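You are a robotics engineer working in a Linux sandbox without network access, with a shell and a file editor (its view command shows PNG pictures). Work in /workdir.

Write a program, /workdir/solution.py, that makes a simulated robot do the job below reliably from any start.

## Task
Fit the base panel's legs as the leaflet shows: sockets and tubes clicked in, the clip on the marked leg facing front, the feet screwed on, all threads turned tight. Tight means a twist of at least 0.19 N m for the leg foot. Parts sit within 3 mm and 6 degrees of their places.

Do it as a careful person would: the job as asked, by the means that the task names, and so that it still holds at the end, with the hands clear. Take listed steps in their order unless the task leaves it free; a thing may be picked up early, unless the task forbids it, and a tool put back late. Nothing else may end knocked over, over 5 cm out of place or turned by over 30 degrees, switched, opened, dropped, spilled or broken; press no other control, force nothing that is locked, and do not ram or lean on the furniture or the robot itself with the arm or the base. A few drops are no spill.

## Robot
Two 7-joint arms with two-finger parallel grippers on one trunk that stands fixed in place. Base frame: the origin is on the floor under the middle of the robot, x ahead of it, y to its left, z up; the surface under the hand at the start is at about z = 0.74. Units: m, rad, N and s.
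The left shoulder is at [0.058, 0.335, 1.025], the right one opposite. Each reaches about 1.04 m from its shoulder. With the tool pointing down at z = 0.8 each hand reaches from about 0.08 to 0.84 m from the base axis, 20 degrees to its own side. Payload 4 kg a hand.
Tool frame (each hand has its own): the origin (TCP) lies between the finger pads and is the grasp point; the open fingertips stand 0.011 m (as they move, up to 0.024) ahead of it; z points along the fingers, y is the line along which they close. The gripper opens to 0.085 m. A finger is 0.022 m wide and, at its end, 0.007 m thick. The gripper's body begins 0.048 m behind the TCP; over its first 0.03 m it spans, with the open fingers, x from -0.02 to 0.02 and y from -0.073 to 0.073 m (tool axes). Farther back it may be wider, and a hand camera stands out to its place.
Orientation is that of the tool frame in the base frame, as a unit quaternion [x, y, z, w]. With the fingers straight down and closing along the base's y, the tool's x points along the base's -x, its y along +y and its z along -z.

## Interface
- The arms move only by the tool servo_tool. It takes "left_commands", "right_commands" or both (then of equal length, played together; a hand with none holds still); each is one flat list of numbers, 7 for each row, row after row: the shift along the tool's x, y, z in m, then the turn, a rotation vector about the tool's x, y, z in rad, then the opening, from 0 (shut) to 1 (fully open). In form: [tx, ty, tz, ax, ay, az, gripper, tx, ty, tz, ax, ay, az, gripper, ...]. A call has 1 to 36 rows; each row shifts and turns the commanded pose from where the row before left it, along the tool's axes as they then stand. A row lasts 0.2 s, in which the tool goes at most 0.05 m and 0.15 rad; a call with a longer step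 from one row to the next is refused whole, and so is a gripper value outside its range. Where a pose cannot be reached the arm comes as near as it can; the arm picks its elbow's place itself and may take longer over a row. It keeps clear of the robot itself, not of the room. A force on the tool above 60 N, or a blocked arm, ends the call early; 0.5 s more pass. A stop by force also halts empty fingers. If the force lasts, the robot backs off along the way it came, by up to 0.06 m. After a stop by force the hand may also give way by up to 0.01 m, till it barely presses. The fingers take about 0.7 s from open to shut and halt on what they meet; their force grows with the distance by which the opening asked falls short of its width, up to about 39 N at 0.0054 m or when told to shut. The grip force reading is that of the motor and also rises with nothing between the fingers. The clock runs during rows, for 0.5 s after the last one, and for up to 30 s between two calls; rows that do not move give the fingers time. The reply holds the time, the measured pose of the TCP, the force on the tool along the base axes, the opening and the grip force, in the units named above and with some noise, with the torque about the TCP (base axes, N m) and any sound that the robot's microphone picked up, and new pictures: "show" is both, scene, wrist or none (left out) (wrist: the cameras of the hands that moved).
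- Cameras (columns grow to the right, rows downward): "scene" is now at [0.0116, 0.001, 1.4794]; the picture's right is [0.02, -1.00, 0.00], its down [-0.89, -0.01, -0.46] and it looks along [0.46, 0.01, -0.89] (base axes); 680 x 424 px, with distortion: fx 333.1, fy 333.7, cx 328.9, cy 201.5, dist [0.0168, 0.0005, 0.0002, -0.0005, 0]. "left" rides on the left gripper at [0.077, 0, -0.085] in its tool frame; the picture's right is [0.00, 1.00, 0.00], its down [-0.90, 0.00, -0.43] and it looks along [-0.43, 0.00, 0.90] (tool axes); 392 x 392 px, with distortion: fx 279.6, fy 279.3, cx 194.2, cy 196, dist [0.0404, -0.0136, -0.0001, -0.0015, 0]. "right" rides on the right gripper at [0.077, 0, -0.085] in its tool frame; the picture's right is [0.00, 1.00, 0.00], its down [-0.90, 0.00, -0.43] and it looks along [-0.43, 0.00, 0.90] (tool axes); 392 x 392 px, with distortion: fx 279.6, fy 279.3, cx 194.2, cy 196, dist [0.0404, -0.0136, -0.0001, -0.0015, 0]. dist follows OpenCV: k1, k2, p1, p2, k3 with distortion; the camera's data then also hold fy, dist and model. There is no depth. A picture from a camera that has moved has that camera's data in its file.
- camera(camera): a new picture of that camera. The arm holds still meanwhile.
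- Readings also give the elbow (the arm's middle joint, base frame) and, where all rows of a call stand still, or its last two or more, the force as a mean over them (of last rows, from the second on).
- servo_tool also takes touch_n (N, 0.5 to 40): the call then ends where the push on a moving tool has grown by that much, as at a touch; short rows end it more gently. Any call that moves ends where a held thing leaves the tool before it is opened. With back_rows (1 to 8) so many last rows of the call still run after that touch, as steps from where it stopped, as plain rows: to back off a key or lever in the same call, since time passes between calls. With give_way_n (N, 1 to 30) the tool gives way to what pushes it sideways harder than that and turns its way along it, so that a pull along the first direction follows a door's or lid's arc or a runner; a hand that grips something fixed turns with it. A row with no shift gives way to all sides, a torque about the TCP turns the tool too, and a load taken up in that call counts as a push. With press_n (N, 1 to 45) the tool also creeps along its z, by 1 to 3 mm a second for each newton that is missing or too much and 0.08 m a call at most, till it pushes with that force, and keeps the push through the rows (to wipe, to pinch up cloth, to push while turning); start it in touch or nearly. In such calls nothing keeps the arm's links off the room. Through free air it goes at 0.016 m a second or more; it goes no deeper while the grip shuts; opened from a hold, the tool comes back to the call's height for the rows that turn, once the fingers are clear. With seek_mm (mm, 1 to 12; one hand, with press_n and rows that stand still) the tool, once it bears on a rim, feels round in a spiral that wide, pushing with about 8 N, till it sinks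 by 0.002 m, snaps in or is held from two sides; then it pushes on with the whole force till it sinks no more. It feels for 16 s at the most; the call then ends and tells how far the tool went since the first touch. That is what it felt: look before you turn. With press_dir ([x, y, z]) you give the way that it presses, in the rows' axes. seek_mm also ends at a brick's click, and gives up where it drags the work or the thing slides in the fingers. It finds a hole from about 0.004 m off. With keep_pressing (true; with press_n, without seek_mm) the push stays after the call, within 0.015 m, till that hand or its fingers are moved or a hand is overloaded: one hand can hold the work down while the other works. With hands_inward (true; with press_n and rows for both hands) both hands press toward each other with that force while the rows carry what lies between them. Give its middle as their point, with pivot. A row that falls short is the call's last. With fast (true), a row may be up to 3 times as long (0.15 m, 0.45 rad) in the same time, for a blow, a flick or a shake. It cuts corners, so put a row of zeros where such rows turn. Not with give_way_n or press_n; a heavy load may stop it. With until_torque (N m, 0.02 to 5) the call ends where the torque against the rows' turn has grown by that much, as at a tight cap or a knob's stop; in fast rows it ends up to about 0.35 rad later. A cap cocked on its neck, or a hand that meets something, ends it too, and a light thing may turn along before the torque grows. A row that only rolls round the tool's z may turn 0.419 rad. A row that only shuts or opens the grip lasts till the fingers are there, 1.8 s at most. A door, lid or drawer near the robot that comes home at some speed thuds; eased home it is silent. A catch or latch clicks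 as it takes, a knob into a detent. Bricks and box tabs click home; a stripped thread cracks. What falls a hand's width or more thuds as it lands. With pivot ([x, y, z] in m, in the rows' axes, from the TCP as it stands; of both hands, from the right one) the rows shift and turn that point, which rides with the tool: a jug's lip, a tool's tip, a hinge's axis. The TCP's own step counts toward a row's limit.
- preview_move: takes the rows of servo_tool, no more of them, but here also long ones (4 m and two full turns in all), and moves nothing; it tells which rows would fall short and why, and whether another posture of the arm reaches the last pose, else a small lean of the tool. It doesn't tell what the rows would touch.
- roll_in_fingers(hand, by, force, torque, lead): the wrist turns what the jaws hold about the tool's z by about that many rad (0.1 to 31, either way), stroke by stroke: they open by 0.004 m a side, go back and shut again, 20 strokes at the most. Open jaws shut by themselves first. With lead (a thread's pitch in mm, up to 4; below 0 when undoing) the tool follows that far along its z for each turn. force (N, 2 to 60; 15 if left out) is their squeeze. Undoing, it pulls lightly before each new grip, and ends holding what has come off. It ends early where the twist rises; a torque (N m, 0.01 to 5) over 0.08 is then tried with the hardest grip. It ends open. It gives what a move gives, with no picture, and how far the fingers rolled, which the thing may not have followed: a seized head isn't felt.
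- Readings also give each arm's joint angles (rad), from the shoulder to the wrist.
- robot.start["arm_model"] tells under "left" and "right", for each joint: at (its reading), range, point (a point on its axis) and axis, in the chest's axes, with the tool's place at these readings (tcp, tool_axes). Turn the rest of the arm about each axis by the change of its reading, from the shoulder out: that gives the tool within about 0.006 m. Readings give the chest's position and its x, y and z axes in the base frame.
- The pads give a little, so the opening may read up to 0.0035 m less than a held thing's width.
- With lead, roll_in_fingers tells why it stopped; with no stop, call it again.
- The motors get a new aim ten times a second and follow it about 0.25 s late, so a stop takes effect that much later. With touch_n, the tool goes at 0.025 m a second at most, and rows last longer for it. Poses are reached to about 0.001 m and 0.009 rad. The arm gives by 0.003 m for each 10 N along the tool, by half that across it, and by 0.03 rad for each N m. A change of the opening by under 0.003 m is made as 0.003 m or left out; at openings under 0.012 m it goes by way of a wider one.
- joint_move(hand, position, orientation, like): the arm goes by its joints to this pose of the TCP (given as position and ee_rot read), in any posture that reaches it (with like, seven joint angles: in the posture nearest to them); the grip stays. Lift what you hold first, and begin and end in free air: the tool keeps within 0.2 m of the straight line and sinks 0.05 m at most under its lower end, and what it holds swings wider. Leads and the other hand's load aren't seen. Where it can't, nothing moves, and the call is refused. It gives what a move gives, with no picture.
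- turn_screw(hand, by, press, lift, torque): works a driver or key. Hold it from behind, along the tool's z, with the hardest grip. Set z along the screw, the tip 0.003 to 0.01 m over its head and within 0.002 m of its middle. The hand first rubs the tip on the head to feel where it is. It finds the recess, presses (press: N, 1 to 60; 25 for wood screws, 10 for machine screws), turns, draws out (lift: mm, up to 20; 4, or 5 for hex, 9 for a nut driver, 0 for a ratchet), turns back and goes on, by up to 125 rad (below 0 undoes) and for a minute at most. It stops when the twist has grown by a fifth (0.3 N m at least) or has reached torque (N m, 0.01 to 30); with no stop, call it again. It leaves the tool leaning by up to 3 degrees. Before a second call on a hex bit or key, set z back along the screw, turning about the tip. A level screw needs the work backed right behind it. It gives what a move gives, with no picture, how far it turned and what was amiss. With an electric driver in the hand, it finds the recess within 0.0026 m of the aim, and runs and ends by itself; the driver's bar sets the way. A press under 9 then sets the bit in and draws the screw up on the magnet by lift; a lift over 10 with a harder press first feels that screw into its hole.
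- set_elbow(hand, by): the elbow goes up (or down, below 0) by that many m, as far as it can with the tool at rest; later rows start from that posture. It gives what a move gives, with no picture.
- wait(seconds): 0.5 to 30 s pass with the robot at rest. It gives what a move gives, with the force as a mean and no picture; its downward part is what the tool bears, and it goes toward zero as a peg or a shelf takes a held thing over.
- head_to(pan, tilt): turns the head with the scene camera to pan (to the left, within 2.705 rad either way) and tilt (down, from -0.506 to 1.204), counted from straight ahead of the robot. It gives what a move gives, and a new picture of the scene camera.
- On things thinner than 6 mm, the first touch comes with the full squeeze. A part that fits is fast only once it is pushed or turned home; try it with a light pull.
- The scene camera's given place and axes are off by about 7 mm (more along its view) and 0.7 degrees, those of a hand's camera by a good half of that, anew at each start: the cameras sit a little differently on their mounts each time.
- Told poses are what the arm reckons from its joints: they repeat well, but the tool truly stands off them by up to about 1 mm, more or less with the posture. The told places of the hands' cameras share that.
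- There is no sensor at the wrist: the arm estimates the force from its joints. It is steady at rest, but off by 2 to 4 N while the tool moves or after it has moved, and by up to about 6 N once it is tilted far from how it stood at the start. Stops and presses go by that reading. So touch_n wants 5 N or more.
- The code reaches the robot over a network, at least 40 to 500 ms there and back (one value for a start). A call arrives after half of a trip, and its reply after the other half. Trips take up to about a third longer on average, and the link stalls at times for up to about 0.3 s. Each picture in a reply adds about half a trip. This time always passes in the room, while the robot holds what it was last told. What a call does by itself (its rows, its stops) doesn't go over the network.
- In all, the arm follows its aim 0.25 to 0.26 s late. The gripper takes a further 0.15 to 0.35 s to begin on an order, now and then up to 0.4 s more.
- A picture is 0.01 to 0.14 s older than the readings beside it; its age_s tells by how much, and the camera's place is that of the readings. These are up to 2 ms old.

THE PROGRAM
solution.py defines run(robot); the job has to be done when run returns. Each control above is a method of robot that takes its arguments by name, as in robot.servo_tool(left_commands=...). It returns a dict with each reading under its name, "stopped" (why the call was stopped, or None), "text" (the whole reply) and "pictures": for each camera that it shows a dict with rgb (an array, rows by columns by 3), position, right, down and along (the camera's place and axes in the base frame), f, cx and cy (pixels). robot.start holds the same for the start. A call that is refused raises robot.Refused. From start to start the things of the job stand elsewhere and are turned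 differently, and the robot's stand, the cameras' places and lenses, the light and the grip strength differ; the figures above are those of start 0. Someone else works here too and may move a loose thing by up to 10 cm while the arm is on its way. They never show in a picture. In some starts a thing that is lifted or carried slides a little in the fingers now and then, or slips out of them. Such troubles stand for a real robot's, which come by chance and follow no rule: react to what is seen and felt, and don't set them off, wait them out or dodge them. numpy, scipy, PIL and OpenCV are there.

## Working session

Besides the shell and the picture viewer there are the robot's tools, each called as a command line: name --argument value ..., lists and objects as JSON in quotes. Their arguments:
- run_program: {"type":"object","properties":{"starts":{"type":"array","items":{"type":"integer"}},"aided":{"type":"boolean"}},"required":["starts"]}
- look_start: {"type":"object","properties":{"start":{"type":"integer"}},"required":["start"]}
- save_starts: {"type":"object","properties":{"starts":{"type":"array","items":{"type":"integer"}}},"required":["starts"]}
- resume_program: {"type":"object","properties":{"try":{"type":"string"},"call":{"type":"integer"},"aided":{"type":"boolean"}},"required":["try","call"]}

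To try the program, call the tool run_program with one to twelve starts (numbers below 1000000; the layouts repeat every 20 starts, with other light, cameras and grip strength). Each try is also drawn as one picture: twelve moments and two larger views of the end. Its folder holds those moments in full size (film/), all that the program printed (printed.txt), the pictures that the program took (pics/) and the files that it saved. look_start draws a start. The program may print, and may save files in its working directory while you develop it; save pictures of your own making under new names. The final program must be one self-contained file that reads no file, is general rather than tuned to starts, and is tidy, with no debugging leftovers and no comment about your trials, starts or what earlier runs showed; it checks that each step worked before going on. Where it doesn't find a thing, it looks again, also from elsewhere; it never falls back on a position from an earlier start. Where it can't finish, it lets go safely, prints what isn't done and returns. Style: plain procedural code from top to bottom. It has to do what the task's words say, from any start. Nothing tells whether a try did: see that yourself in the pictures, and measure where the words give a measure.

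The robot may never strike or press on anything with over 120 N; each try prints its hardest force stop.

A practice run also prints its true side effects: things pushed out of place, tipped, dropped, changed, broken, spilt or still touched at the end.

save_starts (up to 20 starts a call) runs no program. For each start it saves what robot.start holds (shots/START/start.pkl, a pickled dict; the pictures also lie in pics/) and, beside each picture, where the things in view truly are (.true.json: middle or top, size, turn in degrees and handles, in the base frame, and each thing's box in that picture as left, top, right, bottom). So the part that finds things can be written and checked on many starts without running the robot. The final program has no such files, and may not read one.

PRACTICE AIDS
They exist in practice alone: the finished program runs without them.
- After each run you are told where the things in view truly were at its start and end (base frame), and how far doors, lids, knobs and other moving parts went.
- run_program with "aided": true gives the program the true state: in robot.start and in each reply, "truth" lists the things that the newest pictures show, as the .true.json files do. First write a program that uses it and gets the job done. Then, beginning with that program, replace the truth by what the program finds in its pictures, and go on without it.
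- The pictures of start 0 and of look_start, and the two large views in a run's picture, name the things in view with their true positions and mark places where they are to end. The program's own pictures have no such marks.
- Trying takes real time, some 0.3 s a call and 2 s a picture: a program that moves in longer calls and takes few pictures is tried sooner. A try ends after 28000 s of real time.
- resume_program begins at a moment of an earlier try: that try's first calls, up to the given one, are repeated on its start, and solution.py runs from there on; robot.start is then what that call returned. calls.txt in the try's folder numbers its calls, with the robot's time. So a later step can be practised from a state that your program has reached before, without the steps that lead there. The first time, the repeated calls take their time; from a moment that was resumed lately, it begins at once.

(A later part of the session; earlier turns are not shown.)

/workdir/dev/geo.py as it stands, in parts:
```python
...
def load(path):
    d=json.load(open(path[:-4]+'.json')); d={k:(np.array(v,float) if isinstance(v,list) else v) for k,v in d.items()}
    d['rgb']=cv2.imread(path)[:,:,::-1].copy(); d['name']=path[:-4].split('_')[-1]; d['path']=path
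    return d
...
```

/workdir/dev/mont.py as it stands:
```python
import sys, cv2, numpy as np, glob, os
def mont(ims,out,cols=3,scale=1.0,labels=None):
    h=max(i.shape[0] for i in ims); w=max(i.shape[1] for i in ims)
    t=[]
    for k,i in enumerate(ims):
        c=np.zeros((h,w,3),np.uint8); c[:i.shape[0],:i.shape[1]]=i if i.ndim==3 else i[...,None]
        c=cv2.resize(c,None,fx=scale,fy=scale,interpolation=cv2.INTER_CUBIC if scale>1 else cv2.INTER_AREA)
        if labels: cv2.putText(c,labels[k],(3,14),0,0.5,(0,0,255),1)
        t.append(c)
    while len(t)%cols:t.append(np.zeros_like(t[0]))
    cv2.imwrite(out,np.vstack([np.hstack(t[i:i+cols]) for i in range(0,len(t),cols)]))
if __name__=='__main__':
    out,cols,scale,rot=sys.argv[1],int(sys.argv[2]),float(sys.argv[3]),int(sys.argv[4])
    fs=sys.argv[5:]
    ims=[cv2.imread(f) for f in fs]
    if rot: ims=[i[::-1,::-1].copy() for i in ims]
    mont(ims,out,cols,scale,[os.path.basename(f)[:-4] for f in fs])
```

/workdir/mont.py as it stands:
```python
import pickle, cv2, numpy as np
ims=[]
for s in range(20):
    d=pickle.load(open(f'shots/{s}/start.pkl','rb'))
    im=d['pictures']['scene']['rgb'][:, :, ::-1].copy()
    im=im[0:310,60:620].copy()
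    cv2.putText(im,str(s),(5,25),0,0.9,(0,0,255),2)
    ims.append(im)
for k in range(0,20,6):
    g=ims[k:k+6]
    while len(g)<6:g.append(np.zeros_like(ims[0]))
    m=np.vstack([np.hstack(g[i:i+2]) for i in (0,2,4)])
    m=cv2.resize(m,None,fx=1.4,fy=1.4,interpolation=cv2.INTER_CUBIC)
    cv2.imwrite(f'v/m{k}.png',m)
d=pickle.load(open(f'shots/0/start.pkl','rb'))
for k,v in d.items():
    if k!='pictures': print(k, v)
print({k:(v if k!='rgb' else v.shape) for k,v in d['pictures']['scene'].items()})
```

```bash
cd /workdir && cat src/h_move.py src/i_look.py; ls runs/049_start132
```

```text
# ---------------------------------------------------------------- moving; one hand works while the other is parked

# Stations high over the table for the left hand: x, y, the twist in degrees, and the arm's posture there.
READY = (0.42, 0.32, 70, [-0.39, 0.66, -1.0, 1.43, 0.56, 1.35, 1.3])
PARKED = (0.27, 0.62, 120, [-1.3, 0.1, -0.4, 1.75, 0.0, 1.3, 1.7])
SAFE_HEIGHT = 1.08


def call(control, **arguments):
    robot = state["robot"]
    try:
        reply = getattr(robot, control)(**arguments)
    except robot.Refused as refusal:
        raise Setback(f"{control} was refused ({refusal})") from None
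    state["reading"].update(reply)
    state["clicked"] |= "heard: snap" in reply["text"]
    held = state["held"]
    if held and ("left the tool" in (reply.get("stopped") or "")
                 or state["reading"][held["hand"] + "_grip_width"] < held["width"] - 0.015):
        state.update(held=None, aim=tool_pose() if state["hand"] else None)
        raise Setback(f"the {held['kind']} has slipped out of the fingers")
    return reply


def reading(name):
    return np.asarray(state["reading"][f"{state['hand']}_{name}"])


def tool_pose():
    return frame(Rotation.from_quat(reading("ee_rot")).as_matrix(), reading("position"))


def balls_now():
    return hand_balls(state["held"]["width"] if state["held"] else state["opening"], state["held"])


def aim_after(asked, stopped):
    """The pose that the next rows start from. Friction leaves the measured orientation off it by a little."""
    tool = tool_pose()
    lag = rotvec(asked[:3, :3].T @ tool[:3, :3])
    reset = norm(lag) > 0.02 or "measured one" in (stopped or "")
    return frame(asked[:3, :3] @ turn(lag * (1 if reset else 0.15)), tool[:3, 3])


def play(poses, **options):
    """Leads the tool through the poses, a row each. Returns why it stopped early, or None."""
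    for first in range(0, len(poses), 36):
        chain = np.concatenate([[state["aim"]], poses[first:first + 36]])
        steps = inv(chain[:-1]) @ chain[1:]
        rows = np.c_[steps[:, :3, 3], rotvec(steps[:, :3, :3]), np.full(len(steps), state["opening"] / FULL_OPENING)]
        stopped = call("servo_tool", **{state["hand"] + "_commands": rows.ravel().tolist()}, **options)["stopped"]
        state["aim"] = aim_after(chain[-1], stopped)
        if stopped:
            return stopped
    return None


def set_grip(width):
    state["opening"] = min(width, FULL_OPENING)
    play([state["aim"]])


def slide(goal, step=0.025, **options):
    """Moves the tool straight to the goal and lets it come to rest. Returns why it stopped early, or None."""
    return play(np.concatenate([glide(state["aim"], goal, step=step), [goal]]), **options)


def lift(height, step=0.025):
    slide(within_reach(state["hand"], np.array([shift(z=height) @ state["aim"]]))[0], step)


def go(goal):
    """Takes the tool to the goal through free air."""
    for _ in range(3):
        route = find_route(state["hand"], state["aim"], goal, reading("joint angles")[6], balls_now())
        if route is None:
            raise Setback("there is no free way for the hand")
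        legs = zip([state["aim"], *route], [*route, goal])
        if "force" in (play(np.concatenate([glide(start, end, step=0.048) for start, end in legs])) or ""):
            raise Setback("the hand has bumped into something")
        distance, angle = apart(goal, tool_pose())
        if distance < 0.006 and angle < 0.03:
            return
    raise Setback("the hand has fallen short of its goal")


def easiest(tools, costs, balls):
    """The cheapest of these tool poses among those that are in reach and in free air."""
    costs = costs + strain(state["hand"], tools) + burden(clearance(balls, tools, obstacles()), 0.03, 0.008)
    if not np.isfinite(costs.min()):
        raise Setback("the hand has no room there")
    return tools[costs.argmin()]


def station_pose(station):
    (x, y, twist, _), side = station, SIDE[state["hand"]]
    return shift(x, y * side, SAFE_HEIGHT) @ spin(np.radians(twist) * side) @ frame(DOWN)


def swing_to(station):
    """Takes the arm to a station by its joints, which also sets its elbow right."""
    tool = station_pose(station)
    call("joint_move", hand=state["hand"], position=tool[:3, 3].tolist(),
         orientation=Rotation.from_matrix(tool[:3, :3]).as_quat().tolist(), like=station[3])
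    state["aim"] = aim_after(tool, None)


def withdraw():
    """Takes the working hand up and away from the things on the table."""
    try:
        go(station_pose(READY))
    except Setback:
        lift(max(SAFE_HEIGHT - state["aim"][2, 3], 0))


def park():
    """Takes the working hand, if there is one, out of the way to the robot's side."""
    if state["hand"]:
        withdraw()
        swing_to(PARKED)
        state["hand"] = None


def use_hand(hand):
    """Makes this the working hand; unless it holds a part, it opens as it moves."""
    if hand != state["hand"]:
        park()
        state["hand"] = hand
        swing_to(READY)
    elif reading("joint angles")[1] < 0:
        withdraw()
        swing_to(READY)
    if not state["held"]:
        state["opening"] = FULL_OPENING
# ---------------------------------------------------------------- looking

SEARCH_PLACES = [(0.3, 0.5), (0.58, 0.5), (0.62, 0.3), (0.3, 0.3), (0.3, 0.08), (0.52, 0.08)]


def look():
    hand = state["hand"]
    return make_view(hand, call("camera", camera=hand)["pictures"][hand], tool_pose(), float(reading("grip_width")))


def look_over_table():
    park()
    return make_view("scene", call("camera", camera="scene")["pictures"]["scene"])


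def look_at(target, bearings, dip=25, distance=0.22):
    """A view of the target along one of these bearings, about that many degrees off the vertical."""
    options = block(np.atleast_1d(bearings), np.radians((0, -20, 20, -45, 45)), np.radians((0, -10, 10)))
    options = np.vstack([np.c_[options, np.full(len(options), extra)] for extra in (0, 0.05)])
    bearing, swerve, nod, extra = options.T
    tools = (shift(*target) @ spin(bearing + swerve) @ pitch(np.arctan2(-SIGHT[0], SIGHT[2]) - np.radians(dip) - nod)
             @ frame(DOWN, (0, 0, 0)) @ frame(pos=-LENS - np.outer(distance + extra, SIGHT)))
    sight = [(*LENS + SIGHT * along, 0.002) for along in np.arange(0.04, distance - 0.075, 0.02)]
    costs = 2 * np.abs(swerve) + 3 * np.abs(nod) + 8 * extra + 0.15 * apart(state["aim"], tools)[1]
    go(easiest(tools, costs, np.vstack([balls_now(), sight])))
    return look()


def looks_at(viewpoints):
    """The views from those of these viewpoints that the hand can get to."""
    views = []
    for viewpoint in viewpoints:
        with suppress(Setback):
            views.append(look_at(*viewpoint))
    return views


def sweep(places):
    side = SIDE[state["hand"]]
    return looks_at(((x, y, state["table"] + 0.02), np.radians(70) * side, 15, 0.36) for x, y in places)


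def find_panel(scene):
    """Finds the panel in a picture of the scene camera; a panel that has not moved keeps its finer pose."""
    guess = guess_panel(scene)
    if state["panel"] is not None:
        options = [state["panel"]] + ([] if guess is None else [guess])
        options = [fit_panel([scene], option, 0.01, (10, 6, 3, 2, 1.5)) for option in options]
        pose = max(options, key=lambda option: option[1])[0]
        if np.dot((1, 0.15), apart(pose, state["panel"])) > 0.003:
            state["panel"] = pose
    elif guess is not None:
        state["panel"] = fit_pose([scene], panel_faces(), guess, [0.02, 0.02, 0, 0, 0, 0.1])[0]


def map_table(scene, views=()):
    leaflet = find_leaflet(scene)
    state["furniture"] = [leaflet] if leaflet else []
    state["top"], cartons = find_table(scene)
    state["furniture"] += cartons
    update_parts([scene, *views])
    state["boards"] = find_boards(scene)


def first_survey():
    """Finds the panel and the parts, and with the panel as a gauge, how the three cameras sit on their mounts."""
    for pan, nod in ((0, 1.05), (0, 0.85), (0.4, 1.0), (-0.4, 1.0)):
        call("head_to", pan=pan, tilt=nod)
        scene = look_over_table()
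        find_panel(scene)
        if state["panel"] is not None:
            break
    else:
        raise Setback("the panel is not in sight")
    map_table(scene)
    middle, gauges, views = state["panel"][:3, 3], [scene], []
    sides = [np.sign(middle_of(part)[1]) for part in loose_parts("socket")]
    for hand in sorted(SIDE, key=lambda hand: sides.count(SIDE[hand])):
        use_hand(hand)
        side = SIDE[hand]
        views += sweep((x, middle[1] + 0.35 * side) for x in (0.33, 0.55))
        corner = min(apply(state["panel"], LEGS), key=lambda leg: norm(leg[:2] - (0.36, 0.12 * side)))
        close_ups = [(corner, np.radians(bearing) * side, dip) for bearing, dip in ((190, 25), (100, 35), (10, 25))]
        gauges += looks_at([(middle, np.radians(90) * side, 10, 0.4)] + close_ups)
    share = calibrate([masked(view, parts_mask(view, state["loose"], 8)) for view in gauges])
    state["marked"] = marked_leg(gauges[::-1])
    if share < 0.4 or state["marked"] is None or len(state["mounts"]) < 3:
        state.update(mounts={}, marked=None, loose=[])
        raise Setback("the pictures of the panel don't agree")
    map_table(scene, views + gauges[1:])
    for part in state["loose"]:
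        part["examined"] = part["views"] > 1


def examine(kind, point):
    """Looks at a place from all sides and finds out how a part of this kind lies there."""
    use_hand("left" if point[1] > 0 else "right")
    views = looks_at((point, np.radians(bearing) * SIDE[state["hand"]], 30, 0.25) for bearing in (-60, 30, 120, 210))
    update_parts(views)
    near = [part for part in state["loose"]
            if norm(middle_of(part) - point) < 0.05 and (part["kind"] == kind or part["merit"] < 0.8)]
    if len(views) > 1:
        state["loose"] = [part for part in state["loose"] if not any(part is other for other in near)]
        views = [masked(clear_of_furniture(view), parts_mask(view, known_parts(), 1)) for view in views]
        guesses = [refit(guess, views, [], LEANING) for guess in near + leaning_guesses(kind, views, point)]
        adopt([dict(guess, examined=True) for guess in guesses if guess is not None], views)


def examine_new(kind):
    """Examines the parts of this kind that have not been seen from several sides since they came to lie there."""
    for place in [middle_of(part) for part in loose_parts(kind) if not part.get("examined")]:
        examine(kind, place)


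def unexplained_places(scene, kind):
    """Where something shows that is not accounted for and may be a part of this kind."""
    height, scene = state["table"] + 0.025, clear_of_furniture(scene)
    top = top_view(clear_of(scene, [panel_box()] * (kind == "clip")), height, CELL, [TINT[kind]])
    sure = [part for part in known_parts() if part.get("merit", 1) > 0.8 or part["kind"] == kind]
    pixels = patches(masked(top, parts_mask(top, sure, 1)), TINT[kind], 0.014 if kind == "clip" else 0.022)
    places = [unproject(top, pixel, height) for pixel in pixels]
    places += [middle_of(guess) for guess in clip_guesses(scene, 1)] if kind == "clip" else []
    return [place for place in places if covers(state["top"], place)]


def survey(kind, thorough):
    """Looks the table over again; if asked, or if a part of this kind is missing, from the hands too."""
    scene = look_over_table()
    find_panel(scene)
    for leg in open_legs(kind) if kind != "socket" and not state["held"] else []:
        offset = standing(scene, kind, leg)
        if offset is not None and state["pending"] is None:
            state["fitted"][kind, leg], state["pending"] = offset, (kind, leg)
    map_table(scene)
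    if state["held"] or state["pending"]:
        return
    for part in loose_parts(kind) if thorough else []:
        part["examined"] = False
    examine_new(kind)
    for place in unexplained_places(scene, kind):
        if len(loose_parts(kind)) < unfitted(kind):
            examine(kind, place)
    for hand, side in SIDE.items():
        if thorough or len(loose_parts(kind)) < unfitted(kind):
            use_hand(hand)
            update_parts([scene, *sweep((x, y * side) for x, y in SEARCH_PLACES)])


def fit_panel(views, pose, spread, reaches):
    """Fits the panel's place on the table to its marks and the parts on it.

    Also returns how many points of their outlines fit, and how many are in sight.
    """
    def moved(steps):
        return nudge(pose, np.r_[steps[:2], 0, 0, 0, steps[2]], pose[:3, 3])

    def seen(steps, view):
        return inv(camera_pose(view)) @ moved(steps)

    parts = [dict(part, pose=pose @ inv(state["panel"]) @ part["pose"]) for part in fitted_parts()]
    legs = black_solids(parts, pose)
    sightings = []
    for view in views:
        view = masked(view, parts_mask(view, state["loose"] + held_parts(view), 4))
        sightings += [(masked(view, parts_mask(view, parts, 4)), panel_faces(), partial(seen, view=view)),
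                      (view, [("black", legs)], partial(seen, view=view))]
    steps, share, count = fit_outlines(sightings, (spread, spread, 6 * spread), reaches)
    in_sight = sum(len(outline(view, solids, place(steps))[0])
                   for view, faces, place in sightings for _, solids in faces)
    return moved(steps), count * ramp(share, 0.2, 0.5), in_sight


def black_solids(parts, pose):
    """The solids of the black parts that show above the panel, in the frame of this pose."""
    return [apply(inv(pose) @ part["pose"], solid) for part in parts if part["kind"] != "clip"
            for solid in SOLIDS[part["kind"]] if solid[:, 2].min() >= 0]


def track_panel(view):
    """Follows the panel, which lies loose and shifts a little as it is worked on."""
    near = fit_panel([view], state["panel"], 0.002, (4, 3, 2, 1.5))
    far = fit_panel([view], state["panel"], 0.01, (24, 16, 10, 6, 3, 2, 1.5))
    pose, count, in_sight = far if far[1] > 1.1 * near[1] else near
    if near[2] > 30 and count < 0.5 * in_sight:
        raise Setback("the panel is not where it was")
    if count > 30:
        state["panel"] = pose


def standing(view, kind, leg):
    """The offset from its seat in which this kind of part stands on this leg, or None if the view shows none.

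    The clip may face any way, and only a fit of more than its ring tells which.
    """
    home, offset = seat(kind, leg), state["fitted"].get((kind, leg), shift(z=ENTRY_HEIGHT[kind]))
    bare, turns, fewest = ((kind, "socket"), range(0, 360, 15), 30) if kind == "clip" else ((kind,), [0], 0)
    others = [part for part in known_parts() if part.get("leg") != leg or part["kind"] not in bare]
    spread = (0.0004, 0.0004, 0.005, 0.005, 0.005, 0.1 if kind == "clip" else 0.01)
    starts = home @ offset @ spin(np.radians(turns))
    fits = [refit(dict(kind=kind, pose=start), [view], others, spread) for start in starts]
    fits = [fit for fit in fits if fit is not None and fit["merit"] > 0.55 and fit["edges"] > fewest]
    if not fits:
        return None
    offset = inv(home) @ max(fits, key=lambda fit: fit["merit"] * fit["edges"])["pose"]
    return shift(z=offset[2, 3]) @ spin(heading(offset) * (kind == "clip"))


def see_seat(view, kind, leg):
    """The seat of this kind of part on this leg, measured on what is there to take it."""
    track_panel(view)
    others = [part for part in known_parts() if part.get("leg") != leg or part["kind"] == "clip"]
    view, home = masked(view, parts_mask(view, others + held_parts(view), 4)), seat(kind, leg)
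    solids = black_solids([part for part in fitted_parts() if part["leg"] == leg], home)
    solids = solids or [disc(0.005, 0, x) for x in (-PEG_X, PEG_X)]
    return fit_pose([view], [("black", solids)], home, (0.001, 0.001, 0, 0, 0, 0), (3, 2, 1.5))[0]


def held_parts(view):
    held = state["held"]
    return [dict(kind=held["kind"], pose=view["tool"] @ held["grip"])] if held and view["tool"] is not None else []


def see_grip(view):
    """Measures how the held part sits in the fingers; it may have slid or turned, by a little or by much."""
    held, tool = state["held"], view["tool"]
    kind = held["kind"]
    view = masked(view, parts_mask(view, [part for part in known_parts() if part["kind"] != "clip"], 2))
    pads = np.array([0.0, 0.0, 0.008])
    spread = np.array([0.001, 0.0003, 0.001, 0.005, 0.015, 0.005 if kind == "clip" else 0.05])

    def fit(slip, looseness=5, reaches=(10, 8, 6, 4, 3, 2, 1.5)):
        start = tool @ nudge(held["grip"], slip, pads)
        return fit_pose([view], faces_of(kind, start), start, spread * (looseness, 1, looseness, 1, looseness, 1),
                        reaches, tool[:3, :3], apply(inv(start) @ tool, [pads])[0])

    slips = np.diag([0.006, 0, 0.008, 0, 0.15, 0.1 * (kind == "socket")])
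    still = fit(np.zeros(6), 1, (6, 4, 3, 2, 1.5))
    slid = max(map(fit, np.unique(np.vstack([slips, -slips]), axis=0)), key=lambda found: found[2])
    pose, share, count = slid if slid[2] > 1.2 * still[2] else still
    if share < 0.8:
        drops = np.arange(-0.014, 0.55 * np.vstack(SOLIDS[kind])[:, 2].max(), 0.014)
        slips = [np.r_[-drop * held["grip"][:3, 2], 0, swing, 0]
                 for drop in drops for swing in np.linspace(-0.6, 0.6, 7)]
        far = max(map(fit, slips), key=lambda found: found[1] * found[2])
        if far[1] > 0.7 and far[1] * far[2] > 1.3 * share * count:
            pose, share, count = far
    if count > 15:
        held["grip"] = inv(tool) @ pose


def way_round(view, part):
    """1 if the view shows the tube's open end where its pose has it, -1 if it is the other way round, else 0."""
    eye = camera_pose(view)[:3, 3]
    end = 0.1 * (apply(inv(part["pose"]), [eye])[0, 2] > 0.05)
    sight = eye - apply(part["pose"], [(0, 0, end)])[0]
    in_front = [other for other in known_parts()
                if norm(middle_of(other) - eye) < norm(sight) + 0.02 and spacing(other, part) > 0.02]
    view = masked(view, parts_mask(view, in_front, 1))
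    rings = lathe((0.003, end), (0.007, end)), disc(0.0137, end)
    bore, rim = (project(view, apply(part["pose"], points)) for points in rings)
    bore, rim = (-sample(view["black"], pixels[~is_hidden(view, pixels)]) for pixels in (bore, rim))
    if np.sign(end - 0.05) * unit(sight) @ part["pose"][:3, 2] < 0.3 or len(bore) < 60 or len(rim) < 20:
        return 0
    return 1 if (np.percentile(bore, 25) < 0.55 * np.percentile(rim, 30)) == (end > 0) else -1


def locate(part, views):
    """The loose part as these views show it, if it still stands about where it stood."""
    update_parts(views)
    found = min(loose_parts(part["kind"]), key=lambda other: spacing(other, part), default=None)
    if found is not None and spacing(found, part) < 0.04:
        others = [other for other in known_parts() if other is not found]
        spread = (0.003, 0.003, 0.002, 0.04, 0.04, 0.1) if len(views) > 1 else RESTING
        found.update(refit(found, views, others, spread) or {})
        former = refit(dict(found, pose=part["pose"]), views, others, spread)
        if former is not None and former["merit"] > found["merit"] + 0.1:
            found.update(former)
        check = refit(found, views[-1:], others, (0.0005, 0.0005, 0.0005, 0.005, 0.005, 0.005))
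        if check is not None and check["merit"] > 0.5:
            if part["kind"] == "tube" and sum(way_round(view, found) for view in views) < 0:
                found["pose"] = turned_over(found)
            return found
    raise Setback(f"the {part['kind']} is not where it was")


def see_pegs(view, place):
    """Sets the held socket's pegs, and those of its neighbours, along the holes that it has left in its board."""
    def darkness(pose):
        holes = project(view, apply(pose, np.vstack([disc(0.002, 0, x) for x in (-PEG_X, PEG_X)])))
        return np.median(sample(view["black"], holes))

    if darkness(place @ spin(np.pi / 2)) > darkness(place) + 0.1:
        place, state["held"]["grip"] = place @ spin(np.pi / 2), state["held"]["grip"] @ spin(np.pi / 2)
    for part in loose_parts("socket"):
        if tilt(part["pose"]) < 0.1 and abs(wrap(heading(part["pose"]) - heading(place), np.pi)) > np.pi / 4:
            part["pose"] = part["pose"] @ spin(np.pi / 2)


calls.txt
film
film.png
log.pkl
pics
printed.txt
solution.py
trace.txt
```

```bash
cd /workdir && cat runs/049_start132/printed.txt; grep -n -i "clip" runs/049_start132/trace.txt | head -80; cat dev/env.py; cat dev/r_end.py; cat build.py
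```

```text
Setback: no tube is in sight and in reach.
Setback: no clip is in sight and in reach.
Setback: the clip is not home.
Setback: the clip is not home.
Setback: the clip can't be gripped on its leg.
Setback: the clip can't be gripped on its leg.
Setback: the clip can't be gripped on its leg.
Setback: the clip can't be gripped on its leg.
Setback: the clip can't be gripped on its leg.
Setback: the clip can't be gripped on its leg.
Setback: the clip can't be gripped on its leg.
Setback: the clip can't be gripped on its leg.
Setback: the clip can't be gripped on its leg.
Not fitted: 1 x clip.
fitted 13 t 1681.1 calls 664
256: 353  767.6 ===== clip loose ffff cpu 88
257: 353  767.6 !! fit_next no clip is in sight and in reach
260: 357  776.9 standing clip 2 scene None true z 0.751 yaw -17.0
261: 367  809.7 examine clip [0.462 0.505 0.75 ] [('clip', np.float64(0.96), 'err [ 0.  -0.8 -0.2] tilt 0.5/0 yaw -0.1')] true (array([0.461, 0.506, 0.751]), 0)
262: 367  809.7 surveyed clip [([0.463, 0.505, 0.75], np.float64(0.96), 0)] true [([0.461, 0.506, 0.751], 0)]
263: 367  809.7 ===== clip loose ffffc cpu 113
278: 384  861.3    make_fast/turn_clip {'touch_n': 7} p [0.2529 0.2194 0.8267] F [-0.3  2.8 -0.5] M [0.08 0.2  0.14] w 0.0604 j7 0.031 []
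281: 388  871.4 standing clip 2 left z 0.3 yaw 2.6 true z 0.797 yaw 3.0
282: 388  871.4 !! make_fast the clip is not home
285: 392  883.0 surveyed clip [] true []
290: 395  889.9 standing clip 2 left z 0.2 yaw 3.3 true z 0.797 yaw 3.0
293: 401  898.8    make_fast/turn_clip {'touch_n': 7} p [0.2531 0.2152 0.8078] F [-0.4  1.9  3. ] M [-0.23  0.09 -0.08] w 0.0604 j7 -0.047 []
295: 405  909.5 standing clip 2 left z -0.1 yaw 0.1 true z 0.797 yaw 0.0
348: 468 1113.7 feels_tight False idle 0.03 M 0.14 {('clip', 2): np.float64(-0.2), ('foot', 1): np.float64(0.4)}
353: 472 1121.8 feels_tight True idle 0.05 M 1.02 {('clip', 2): np.float64(-0.2), ('foot', 1): np.float64(0.2)}
408: 524 1290.7 feels_tight False idle -0.02 M 0.47 {('clip', 2): np.float64(-0.2), ('foot', 2): np.float64(0.2)}
413: 527 1295.0 feels_tight True idle -0.01 M 0.80 {('clip', 2): np.float64(-0.2), ('foot', 2): np.float64(0.1)}
471: 582 1460.1 feels_tight True idle 0.04 M 0.87 {('clip', 2): np.float64(-0.2), ('foot', 3): np.float64(0.1)}
532: 644 1648.4 feels_tight True idle 0.05 M 0.78 {('clip', 2): np.float64(-0.2), ('foot', 0): np.float64(0.0)}
537: 652 1669.5 standing clip 2 left z 0.3 yaw 7.2 true z 0.797 yaw 7.0
540: 656 1681.1 surveyed clip [] true []
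543: 656 1681.1 !! grip_standing the clip can't be gripped on its leg
544: 656 1681.1 !! make_fast the clip can't be gripped on its leg
547: 657 1681.1 surveyed clip [] true []
550: 657 1681.1 !! grip_standing the clip can't be gripped on its leg
551: 657 1681.1 !! make_fast the clip can't be gripped on its leg
554: 658 1681.1 surveyed clip [] true []
557: 658 1681.1 !! grip_standing the clip can't be gripped on its leg
558: 658 1681.1 !! make_fast the clip can't be gripped on its leg
561: 659 1681.1 surveyed clip [] true []
564: 659 1681.1 !! grip_standing the clip can't be gripped on its leg
565: 659 1681.1 !! make_fast the clip can't be gripped on its leg
568: 660 1681.1 surveyed clip [] true []
571: 660 1681.1 !! grip_standing the clip can't be gripped on its leg
572: 660 1681.1 !! make_fast the clip can't be gripped on its leg
575: 661 1681.1 surveyed clip [] true []
578: 661 1681.1 !! grip_standing the clip can't be gripped on its leg
579: 661 1681.1 !! make_fast the clip can't be gripped on its leg
582: 662 1681.1 surveyed clip [] true []
585: 662 1681.1 !! grip_standing the clip can't be gripped on its leg
586: 662 1681.1 !! make_fast the clip can't be gripped on its leg
589: 663 1681.1 surveyed clip [] true []
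592: 663 1681.1 !! grip_standing the clip can't be gripped on its leg
593: 663 1681.1 !! make_fast the clip can't be gripped on its leg
596: 664 1681.1 surveyed clip [] true []
599: 664 1681.1 !! grip_standing the clip can't be gripped on its leg
600: 664 1681.1 !! make_fast the clip can't be gripped on its leg
602: 664 1681.1 end [('clip', 2), ('foot', 0), ('foot', 1), ('foot', 2), ('foot', 3), ('socket', 0), ('socket', 1), ('socket', 2), ('socket', 3), ('tube', 0), ('tube', 1), ('tube', 2), ('tube', 3)] cpu 146
import sys,glob,pickle,time,os
sys.path.insert(0,'/workdir/dev')
from mont import mont
exec(''.join(open(f).read() for f in sorted(glob.glob('/workdir/src/[a-y]_*.py'))),globals())
np.set_printoptions(precision=4, suppress=True, linewidth=170)
def tool_of(r,h): return frame(Rotation.from_quat(r[h+'_ee_rot']).as_matrix(), r[h+'_position'])
def reset(): state.clear(); state.update(mounts={},casts={},table=0.74,fitted={},held=None,marked=None,failed=[],hand=None,pending=None)
def load010(s):
    L=pickle.load(open(f'/workdir/runs/010_start{s}/log.pkl','rb')); reset(); V=[]
    for e in L:
        c=e['cam']; v=make_view(c,e['pic'],*(() if c=='scene' else (tool_of(e['reading'],c),e['reading'][c+'_grip_width'])))
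        v['tag']=e['tag']; v['truth']=e['truth']; V.append(v)
    return V
def show(view,items=(),scale=2,crop=None,hidden=True):
    im=np.clip(np.dstack([view['blue'],view['green'],view['red']])*190,0,255).astype(np.uint8)
    if hidden: im[view['hidden']&~(cv2.erode(view['hidden'].astype(np.uint8),np.ones((3,3)))>0)]=(255,0,0)
    im=cv2.resize(im,None,fx=scale,fy=scale,interpolation=cv2.INTER_CUBIC)
    for faces,pose in items:
        rel=inv(camera_pose(view))@pose
        for layer,solids in faces:
            p,n=outline(view,solids,rel)
            if not len(p): continue
            uv=pinhole(view,apply(rel,p)); g,c=find_edges(view,layer,uv,n,2)
            for q,gg,cc in zip(uv,g,c): cv2.circle(im,tuple(int(k) for k in np.round(((q+.5)*scale-.5)*8)),6,(0,255,0) if cc>.3 and abs(gg)<0.6 else (0,0,255),-1,cv2.LINE_AA,3)
    if crop is not None:
        c,h=crop; im=cv2.getRectSubPix(im,(int(2*h*scale),)*2,tuple(float(k) for k in np.clip(c,0,np.array(view['size'][::-1])-1)*scale))
    return im
def calib(V):
    g=guess_panel(V[0]); state['panel']=fit_pose(V[:1],panel_faces(),g,[.02,.02,0,0,0,.1])[0]
    return calibrate([v for v in V if v['tag'] in('scene','cal')])
def true_parts(T):
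    out=[]
    for t in T:
        k=t['name'].split()[-1]; c=np.array(t['centre']); y=np.radians(t['yaw']); ti=np.radians(t['tilt'])
        if k not in SOLIDS: continue
        if k=='tube': p=shift(*c)@spin(y)@pitch(-ti)@shift(z=-0.05)
        elif k=='foot': p=shift(*c)@spin(y)@pitch(-ti)@shift(z=-0.024)
        elif k=='socket': p=shift(*c)@spin(y)@shift(z=-0.009)
        else: p=shift(*c)@spin(y)@shift(0,0.0102,-0.011)
        out.append(dict(kind=k,pose=p,tilt=t['tilt']))
    return out
def visible(v,pose,m=30):
    uv=project(v,pose[None,:3,3])[0]; return (uv>m).all() and (uv<np.array(v['size'][::-1])-m).all() and not is_hidden(v,uv[None])[0] and (inv(camera_pose(v))@pose)[2,3]>0.05
import json
def world_from_truth(s):
    th={}
    for c in ('scene','left','right'):
        for t in json.load(open(f'/workdir/shots/{s}/pics/000_{c}.true.json'))['things']: th[(t['name'],tuple(t['centre']))]=t
    T=list(th.values()); reset(); P=[t for t in T if 'panel' in t['name']][0]
    state.update(chest=np.array([0,0,1.025]),fitted={},panel=shift(*P['centre'])@shift(z=.009)@spin(np.radians(P['yaw'])),loose=true_parts(T),top=dict(pose=shift(.6,0,.7),half=np.array([.42,.62,.04])))
    state['boards']=[dict(pose=shift(*t['centre'])@spin(np.radians(t['yaw'])),half=np.array(t['size'])/2) for t in T if 'board' in t['name']]
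    lf=[t for t in T if t['name']=='leaflet']; c,y=(lf[0]['centre'],lf[0]['yaw']) if lf else ([P['centre'][0]+(0.33 if abs(abs(P['yaw'])-90)>30 else 0.29),P['centre'][1]],-90)
    lean = shift(x=LEAFLET_FACE[0, 0]) @ pitch(np.arctan2(-LEAFLET_FACE[0, 0], LEAFLET_FACE[2, 2]))
    state['furniture']=[dict(pose=shift(c[0],c[1],.74)@spin(np.radians(y+90))@lean@shift(0.06,0,0.141),half=np.array([0.06, 0.21, 0.141]))]
    for p in state['loose']: p.update(merit=1,odds=1,views=2)

def load(run):
    """log entries of a run, each with a function view() that rebuilds its view in the logged state"""
    D=pickle.load(open(f'/workdir/runs/{run}/log.pkl','rb'))
    fs=sorted(f for f in glob.glob(f'/workdir/runs/{run}/pics/*.png') if not os.path.basename(f).startswith('000')); fs.sort(key=lambda f:int(os.path.basename(f).split('_')[0]))
    J=[json.load(open(f[:-4]+'.json')) for f in fs]; k=0
    for e in D['log']:
        while not (fs[k].endswith(e['cam']+'.png') and norm(np.array(J[k]['position'])-e['pic']['position'])<2e-4): k+=1
        e['file']=fs[k]; k+=1
    return D['log']
import copy
def view_of(e,restore=True):
    if restore: state.clear(); state.update(copy.deepcopy(e['state']))
    c=e['cam']; pic=dict(e['pic'],rgb=cv2.imread(e['file'])[...,::-1])
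    return make_view(c,pic,*(() if c=='scene' else (tool_of(e['reading'],c),e['reading'][c+'_grip_width'])))
def resumed():
    work()
    for step in (back_off, empty_hand, park):
        with suppress(Setback):
            step()
    print(undone())
import sys,glob,pickle,zlib,base64
s=''.join(open(f).read().rstrip('\n')+'\n\n\n' for f in sorted(glob.glob('/workdir/src/*.py'))).rstrip('\n')+'\n'
if len(sys.argv)>1:
    s+=open('/workdir/dev/debug.py').read()
    if len(sys.argv)>2:
        n=int(sys.argv[3]); st=pickle.load(open(f'/workdir/runs/{sys.argv[2]}/log.pkl','rb'))['snaps'][n]
        s+=f"RESUME={base64.b64encode(zlib.compress(pickle.dumps(st)))!r}\nRESUME_N={n}\n"+open(sys.argv[4]).read()
compile(s,'solution.py','exec'); open('/workdir/solution.py','w').write(s); print(s.count('\n'),'lines')
```

View /workdir/runs/049_start132/film.png

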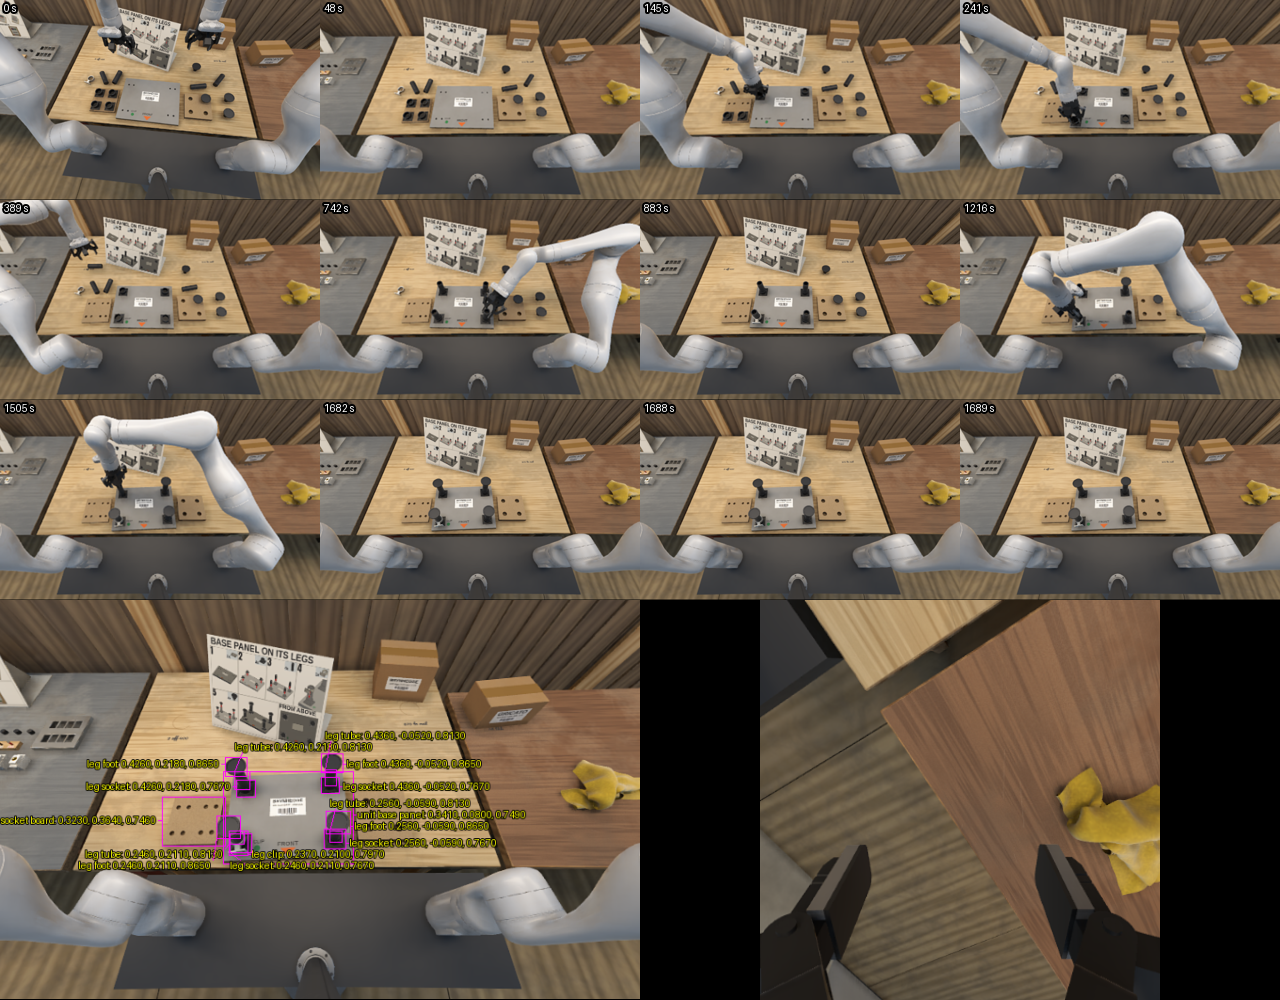

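```bash
cd /workdir && cat dev/debug.py; cat > dev/t_yaw.py <<'EOF'
import sys,pickle,numpy as np
for run in sys.argv[1:]:
    D=pickle.load(open(f'/workdir/runs/{run}/log.pkl','rb'))
    last=None; print(run)
    for e in D['log']:
        T=e.get('truth') or []
        c=[t for t in T if 'clip' in t['name']]; p=[t for t in T if 'panel' in t['name']]
        if c and p and c[0]['centre'][2]>0.79:
            cur=(c[0]['yaw'],p[0]['yaw'])
            if cur!=last: print('  ',e.get('n'),e.get('tag'),e['cam'],'clip',cur[0],'panel',cur[1],'d',cur[0]-cur[1],p[0]['centre'],sorted(k for k in e['state']['fitted'] if k[0]=='foot'))
            last=cur
EOF
python dev/t_yaw.py 049_start132 049_start125 049_start127 049_start129 049_start134
```

```text
# ================================================================ development logging (not part of the final program)
import pickle as _pk, copy as _cp, time as _tm, base64 as _b64, zlib as _zl, traceback as _tb, sys as _sys
np.set_printoptions(precision=4, suppress=True, linewidth=170)
_D = dict(n=0, log=[], snaps={}, truth=None, out=[])
def _p(*a):
    _D['out'].append(f"{_D['n']:4d} {state['reading'].get('time',0):6.1f} " + ' '.join(str(x) for x in a))
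def _snap(): return _cp.deepcopy({k: v for k, v in state.items() if k not in ('robot', 'reading')})
def _stack():
    return [f.name for f in _tb.extract_stack() if not f.name.startswith(('_', '<')) and f.name in globals() and f.name not in ('call', 'run')]
_call = call
def call(control, **a):
    _D['n'] += 1
    r = _call(control, **a)
    st = _stack()
    if r.get('truth') is not None and control == 'camera': _D['truth'] = r['truth']
    if control == 'camera':
        c = a['camera']
        _D['log'].append(dict(n=_D['n'], stack=st, cam=c, pic={k: v for k, v in r['pictures'][c].items() if k != 'rgb'}, truth=r.get('truth'), state=_snap(),
                              reading={k: v for k, v in state['reading'].items() if k.startswith(('left_', 'right_', 'time'))}))
    elif state['hand']:
        extra = [l for l in r['text'].split('\n') if not l.startswith(('left_', 'right_', 'chest', 'head', 'time', 'left joints', 'right joints'))]
        opt = {k: v for k, v in a.items() if k in ('touch_n', 'press_n', 'seek_mm', 'until_torque')}
        if extra or opt or 'screw_home' in st or 'press' in st:
            _p('  ', '/'.join(st[-3:-1]), opt, 'p', reading('position'), 'F', reading('ft_force'), 'M', reading('moment'), 'w', reading('grip_width'), 'j7', reading('joint angles')[6], [e[:400] for e in extra])
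    return r
def _near(kind, pos):
    c = [t for t in (_D['truth'] or []) if t['name'].endswith(kind)]
    return min(c, key=lambda t: norm(t['centre'] - pos)) if c else None
_REF = {'socket': (0, 0, 0.009), 'tube': (0, 0, 0.05), 'clip': (0, -0.0098, 0.011), 'foot': (0, 0, 0.024)}
def _err(kind, pose, axes=np.eye(3)):
    c = apply(pose, [_REF[kind]])[0]; t = _near(kind, c)
    if t is None: return ''
    return f"err {(axes.T @ (c - t['centre']) * 1e3).round(1)} tilt {np.degrees(tilt(pose)):.1f}/{t['tilt']}" + (f" yaw {np.degrees(wrap(heading(pose) - np.radians(t['yaw']), np.pi * (1 + (kind == 'clip')))):.1f}" if kind in ('socket', 'clip') else '')
def _wrap(name, before=None, after=None):
    f = globals()[name]
    def _w(*a, **k):
        x = before(*a, **k) if before else None
        try: r = f(*a, **k)
        except Setback as e:
            _p('!!', name, e); raise
        if after: after(x, r, *a, **k)
        return r
    globals()[name] = _w
def _fn(kind):
    _D['snaps'][_D['n']] = _snap(); _p('=====', kind, 'loose', ''.join(p['kind'][0] for p in state['loose']), f'cpu {_tm.process_time():.0f}'); _save()
_wrap('fit_next', _fn)
_wrap('take', lambda part, legs, g: _p('take', g['hand'], middle_of(part), f"tilt {np.degrees(tilt(part['pose'])):.0f} leg {g['leg']} cost {g['total']:.1f}"))
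_wrap('locate', None, lambda x, r, part, views: _p('locate', len(views), f"merit {r['merit']:.2f}", _err(r['kind'], r['pose']), 'n', len(state['loose'])))
_wrap('close_on', None, lambda x, r, kind, g: _p('grip', f"slant {np.degrees(slant(g['tool'])):.0f} lean {np.degrees(slant(g['grip'])):.0f} w {reading('grip_width')} f {reading('grip_force')}", (tool_pose() - g['tool'])[:3, 3] * 1e3))
def _sg(x, r, view):
    h = state['held']; d = (h['grip'] @ inv(x))
    _p('see_grip d', ((h['grip'] - x)[:3, 3] * 1e3).round(1), np.degrees(rotvec(d[:3, :3])).round(1), _err(h['kind'], view['tool'] @ h['grip'], view['tool'][:3, :3]))
_wrap('see_grip', lambda view: state['held']['grip'].copy(), _sg)
def _tp(x, r, view):
    t = _near('panel', x[:3, 3]); P = state['panel']
    _p('panel d', ((P - x)[:2, 3] * 1e3).round(1), f'{np.degrees(wrap(heading(P) - heading(x))):.1f}', *(('err', ((P[:2, 3] - t['centre'][:2]) * 1e3).round(1), f"{np.degrees(wrap(heading(P) - np.radians(t['yaw']))):.1f}") if t else ()))
_wrap('track_panel', lambda view: state['panel'].copy(), _tp)
_wrap('see_seat', None, lambda x, r, view, kind, leg: _p('seat', leg, ((r - seat(kind, leg))[:2, 3] * 1e3).round(1), r[:3, 3]))
def _si(leg, twist, feel_round): _D['snaps'][_D['n']] = _snap(); _p('set_in', leg, f'{np.degrees(twist):.0f}')
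_wrap('set_in', _si, lambda x, r, leg, twist, feel_round: _p('set_in ->', r, f"h {height_over(seat(state['held']['kind'], leg)) * 1e3:.1f}"))
def _go(x, r, goal):
    q = reading('joint angles'); m = posture(state['hand'], goal); s = SIDE[state['hand']]
    if _D['n'] - x > 2 or abs(wrap(q[6] - m[3])) > 0.5: _p('go calls', _D['n'] - x, 'q', q, 'model', np.round(m, 2))
def _pl(x, r, poses, **o):
    e = inv(poses[-1]) @ tool_pose(); st = _stack()
    if not o and (norm(e[:3, 3]) > 0.0025 or norm(rotvec(e[:3, :3])) > 0.02) and 'press' not in st:
        _p('  off', '/'.join(st[-2:]), len(poses), (e[:3, 3] * 1e3).round(1), rotvec(e[:3, :3]).round(3), 'q0', x, 'q', reading('joint angles'), 'model', np.round(posture(state['hand'], poses[-1]), 2), poses[-1][:3, 3].round(3), poses[-1][:3, 2].round(2))
_wrap('play', lambda poses, **o: reading('joint angles'), _pl)
_wrap('go', lambda goal: _D['n'], _go)
def _st(x, r, view, kind, leg):
    t = _near(kind, apply(seat(kind, leg), [_REF[kind]])[0]); P = _near('panel', state['panel'][:3, 3])
    _p('standing', kind, leg, view['name'], None if r is None else f"z {r[2, 3] * 1e3:.1f} yaw {np.degrees(heading(r)):.1f}", *(('true z', round(t['centre'][2], 4), 'yaw', np.round(np.degrees(wrap(np.radians(t['yaw'] - P['yaw']))), 1)) if t and P else ()))
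_wrap('standing', None, _st)
_wrap('feels_tight', None, lambda x, r, idle: _p('feels_tight', r, f"idle {idle:.2f} M {reading('moment')[2]:.2f}", {k: round(v[2, 3] / THREAD_LEAD, 1) for k, v in state['fitted'].items() if v[2, 3]}))
_wrap('hover', None, lambda x, r, leg, twist: _p('hover', f"slant {np.degrees(slant(state['aim'])):.0f}", ((tool_pose() @ state['held']['grip'])[:3, 3] - seat(state['held']['kind'], leg)[:3, 3]).round(3)))
_wrap('calibrate', None, lambda x, r, views: _p('calibrate', len(views), f'{r:.2f}', state['panel'][:3, 3]))
for _n in ('put_down', 'survey', 'grip_standing', 'make_fast', 'click_home', 'screw_home', 'look_at', 'back_off'):
    if _n in globals():
        _wrap(_n, None if _n == 'look_at' else (lambda *a, _n=_n, **k: (_D['snaps'].__setitem__(_D['n'], _snap()), _p(_n))))
def _save():
    open('trace.txt', 'w').write('\n'.join(_D['out']) + '\n')
    _pk.dump(dict(log=_D['log'], snaps=_D['snaps']), open('log.pkl', 'wb'))
_run = run
def run(robot):
    try:
        if 'RESUME' in globals():
            state.update(_pk.loads(_zl.decompress(_b64.b64decode(RESUME))), robot=robot, reading=dict(robot.start)); _D['n'] = RESUME_N
            if 'left_position' not in robot.start: call('wait', seconds=0.5)
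            resumed()
        else: _run(robot)
    except Exception:
        _p(_tb.format_exc()); print(_tb.format_exc()[-900:])
    finally:
        _p('end', sorted(state['fitted']), f'cpu {_tm.process_time():.0f}'); _save()
        print('fitted', len(state['fitted']), 't', state['reading']['time'], 'calls', _D['n'])
def _ex(x, r, kind, point):
    near = [p for p in state['loose'] if norm(middle_of(p) - point) < 0.07]
    t = _near(kind, point)
    _p('examine', kind, point.round(3), [(p['kind'], round(p['merit'], 2), _err(p['kind'], p['pose'])) for p in near], 'true', t and (np.round(t['centre'], 3), t['tilt']))
_wrap('examine', lambda kind, point: _D['snaps'].__setitem__(_D['n'], _snap()), _ex)
def _sv(x, r, kind, thorough):
    T = [t for t in (_D.get('scene') or []) if t['name'].endswith(kind) and not any(norm(np.array(t['centre']) - apply(p['pose'], [_REF[kind]])[0]) < 0.01 for p in fitted_parts())]
    _p('surveyed', kind, [(middle_of(p).round(3).tolist(), round(p['merit'], 2), round(np.degrees(tilt(p['pose'])))) for p in loose_parts(kind)], 'true', [(np.round(t['centre'], 3).tolist(), t['tilt']) for t in T])
_wrap('survey', None, _sv)
_wrap('look_over_table', None, lambda x, r: _D.__setitem__('scene', _D['truth']))
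049_start132
   378 None left clip -108.0 panel -91.0 d -17.0 [0.349, 0.084, 0.749] []
   380 None left clip -92.0 panel -91.0 d -1.0 [0.349, 0.084, 0.749] []
   388 None left clip -88.0 panel -91.0 d 3.0 [0.349, 0.084, 0.749] []
   405 None left clip -91.0 panel -91.0 d 0.0 [0.349, 0.084, 0.749] []
   475 None right clip -81.0 panel -88.0 d 7.0 [0.34, 0.078, 0.749] [('foot', 1)]
   585 None right clip -80.0 panel -88.0 d 8.0 [0.341, 0.079, 0.749] [('foot', 1), ('foot', 2), ('foot', 3)]
   647 None right clip -81.0 panel -88.0 d 7.0 [0.341, 0.08, 0.749] [('foot', 0), ('foot', 1), ('foot', 2), ('foot', 3)]
049_start125
   273 None left clip -69.0 panel -87.0 d 18.0 [0.448, 0.038, 0.749] []
   275 None left clip -86.0 panel -87.0 d 1.0 [0.448, 0.038, 0.749] []
   283 None left clip -84.0 panel -87.0 d 3.0 [0.448, 0.038, 0.749] []
049_start127
   247 None left clip -48.0 panel -88.0 d 40.0 [0.486, 0.04, 0.749] []
   249 None left clip -88.0 panel -88.0 d 0.0 [0.486, 0.04, 0.749] []
   266 None left clip -91.0 panel -88.0 d -3.0 [0.486, 0.04, 0.749] []
049_start129
   301 None left clip -117.0 panel -95.0 d -22.0 [0.366, 0.027, 0.749] []
   303 None left clip -95.0 panel -95.0 d 0.0 [0.366, 0.027, 0.749] []
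   315 None left clip -91.0 panel -95.0 d 4.0 [0.366, 0.027, 0.749] []
   332 None left clip -95.0 panel -95.0 d 0.0 [0.366, 0.027, 0.749] []
   409 None right clip -88.0 panel -91.0 d 3.0 [0.373, 0.018, 0.749] [('foot', 0)]
049_start134
   440 None left clip 42.0 panel -93.0 d 135.0 [0.407, -0.08, 0.749] []
   443 None left clip -93.0 panel -93.0 d 0.0 [0.407, -0.08, 0.749] []
   452 None left clip -94.0 panel -99.0 d 5.0 [0.391, -0.09, 0.749] []
   470 None left clip -98.0 panel -99.0 d 1.0 [0.391, -0.09, 0.749] []
   652 None right clip -99.0 panel -100.0 d 1.0 [0.391, -0.088, 0.749] [('foot', 0), ('foot', 1), ('foot', 2)]
   686 None right clip -96.0 panel -100.0 d 4.0 [0.39, -0.089, 0.749] [('foot', 0), ('foot', 1), ('foot', 2)]
```

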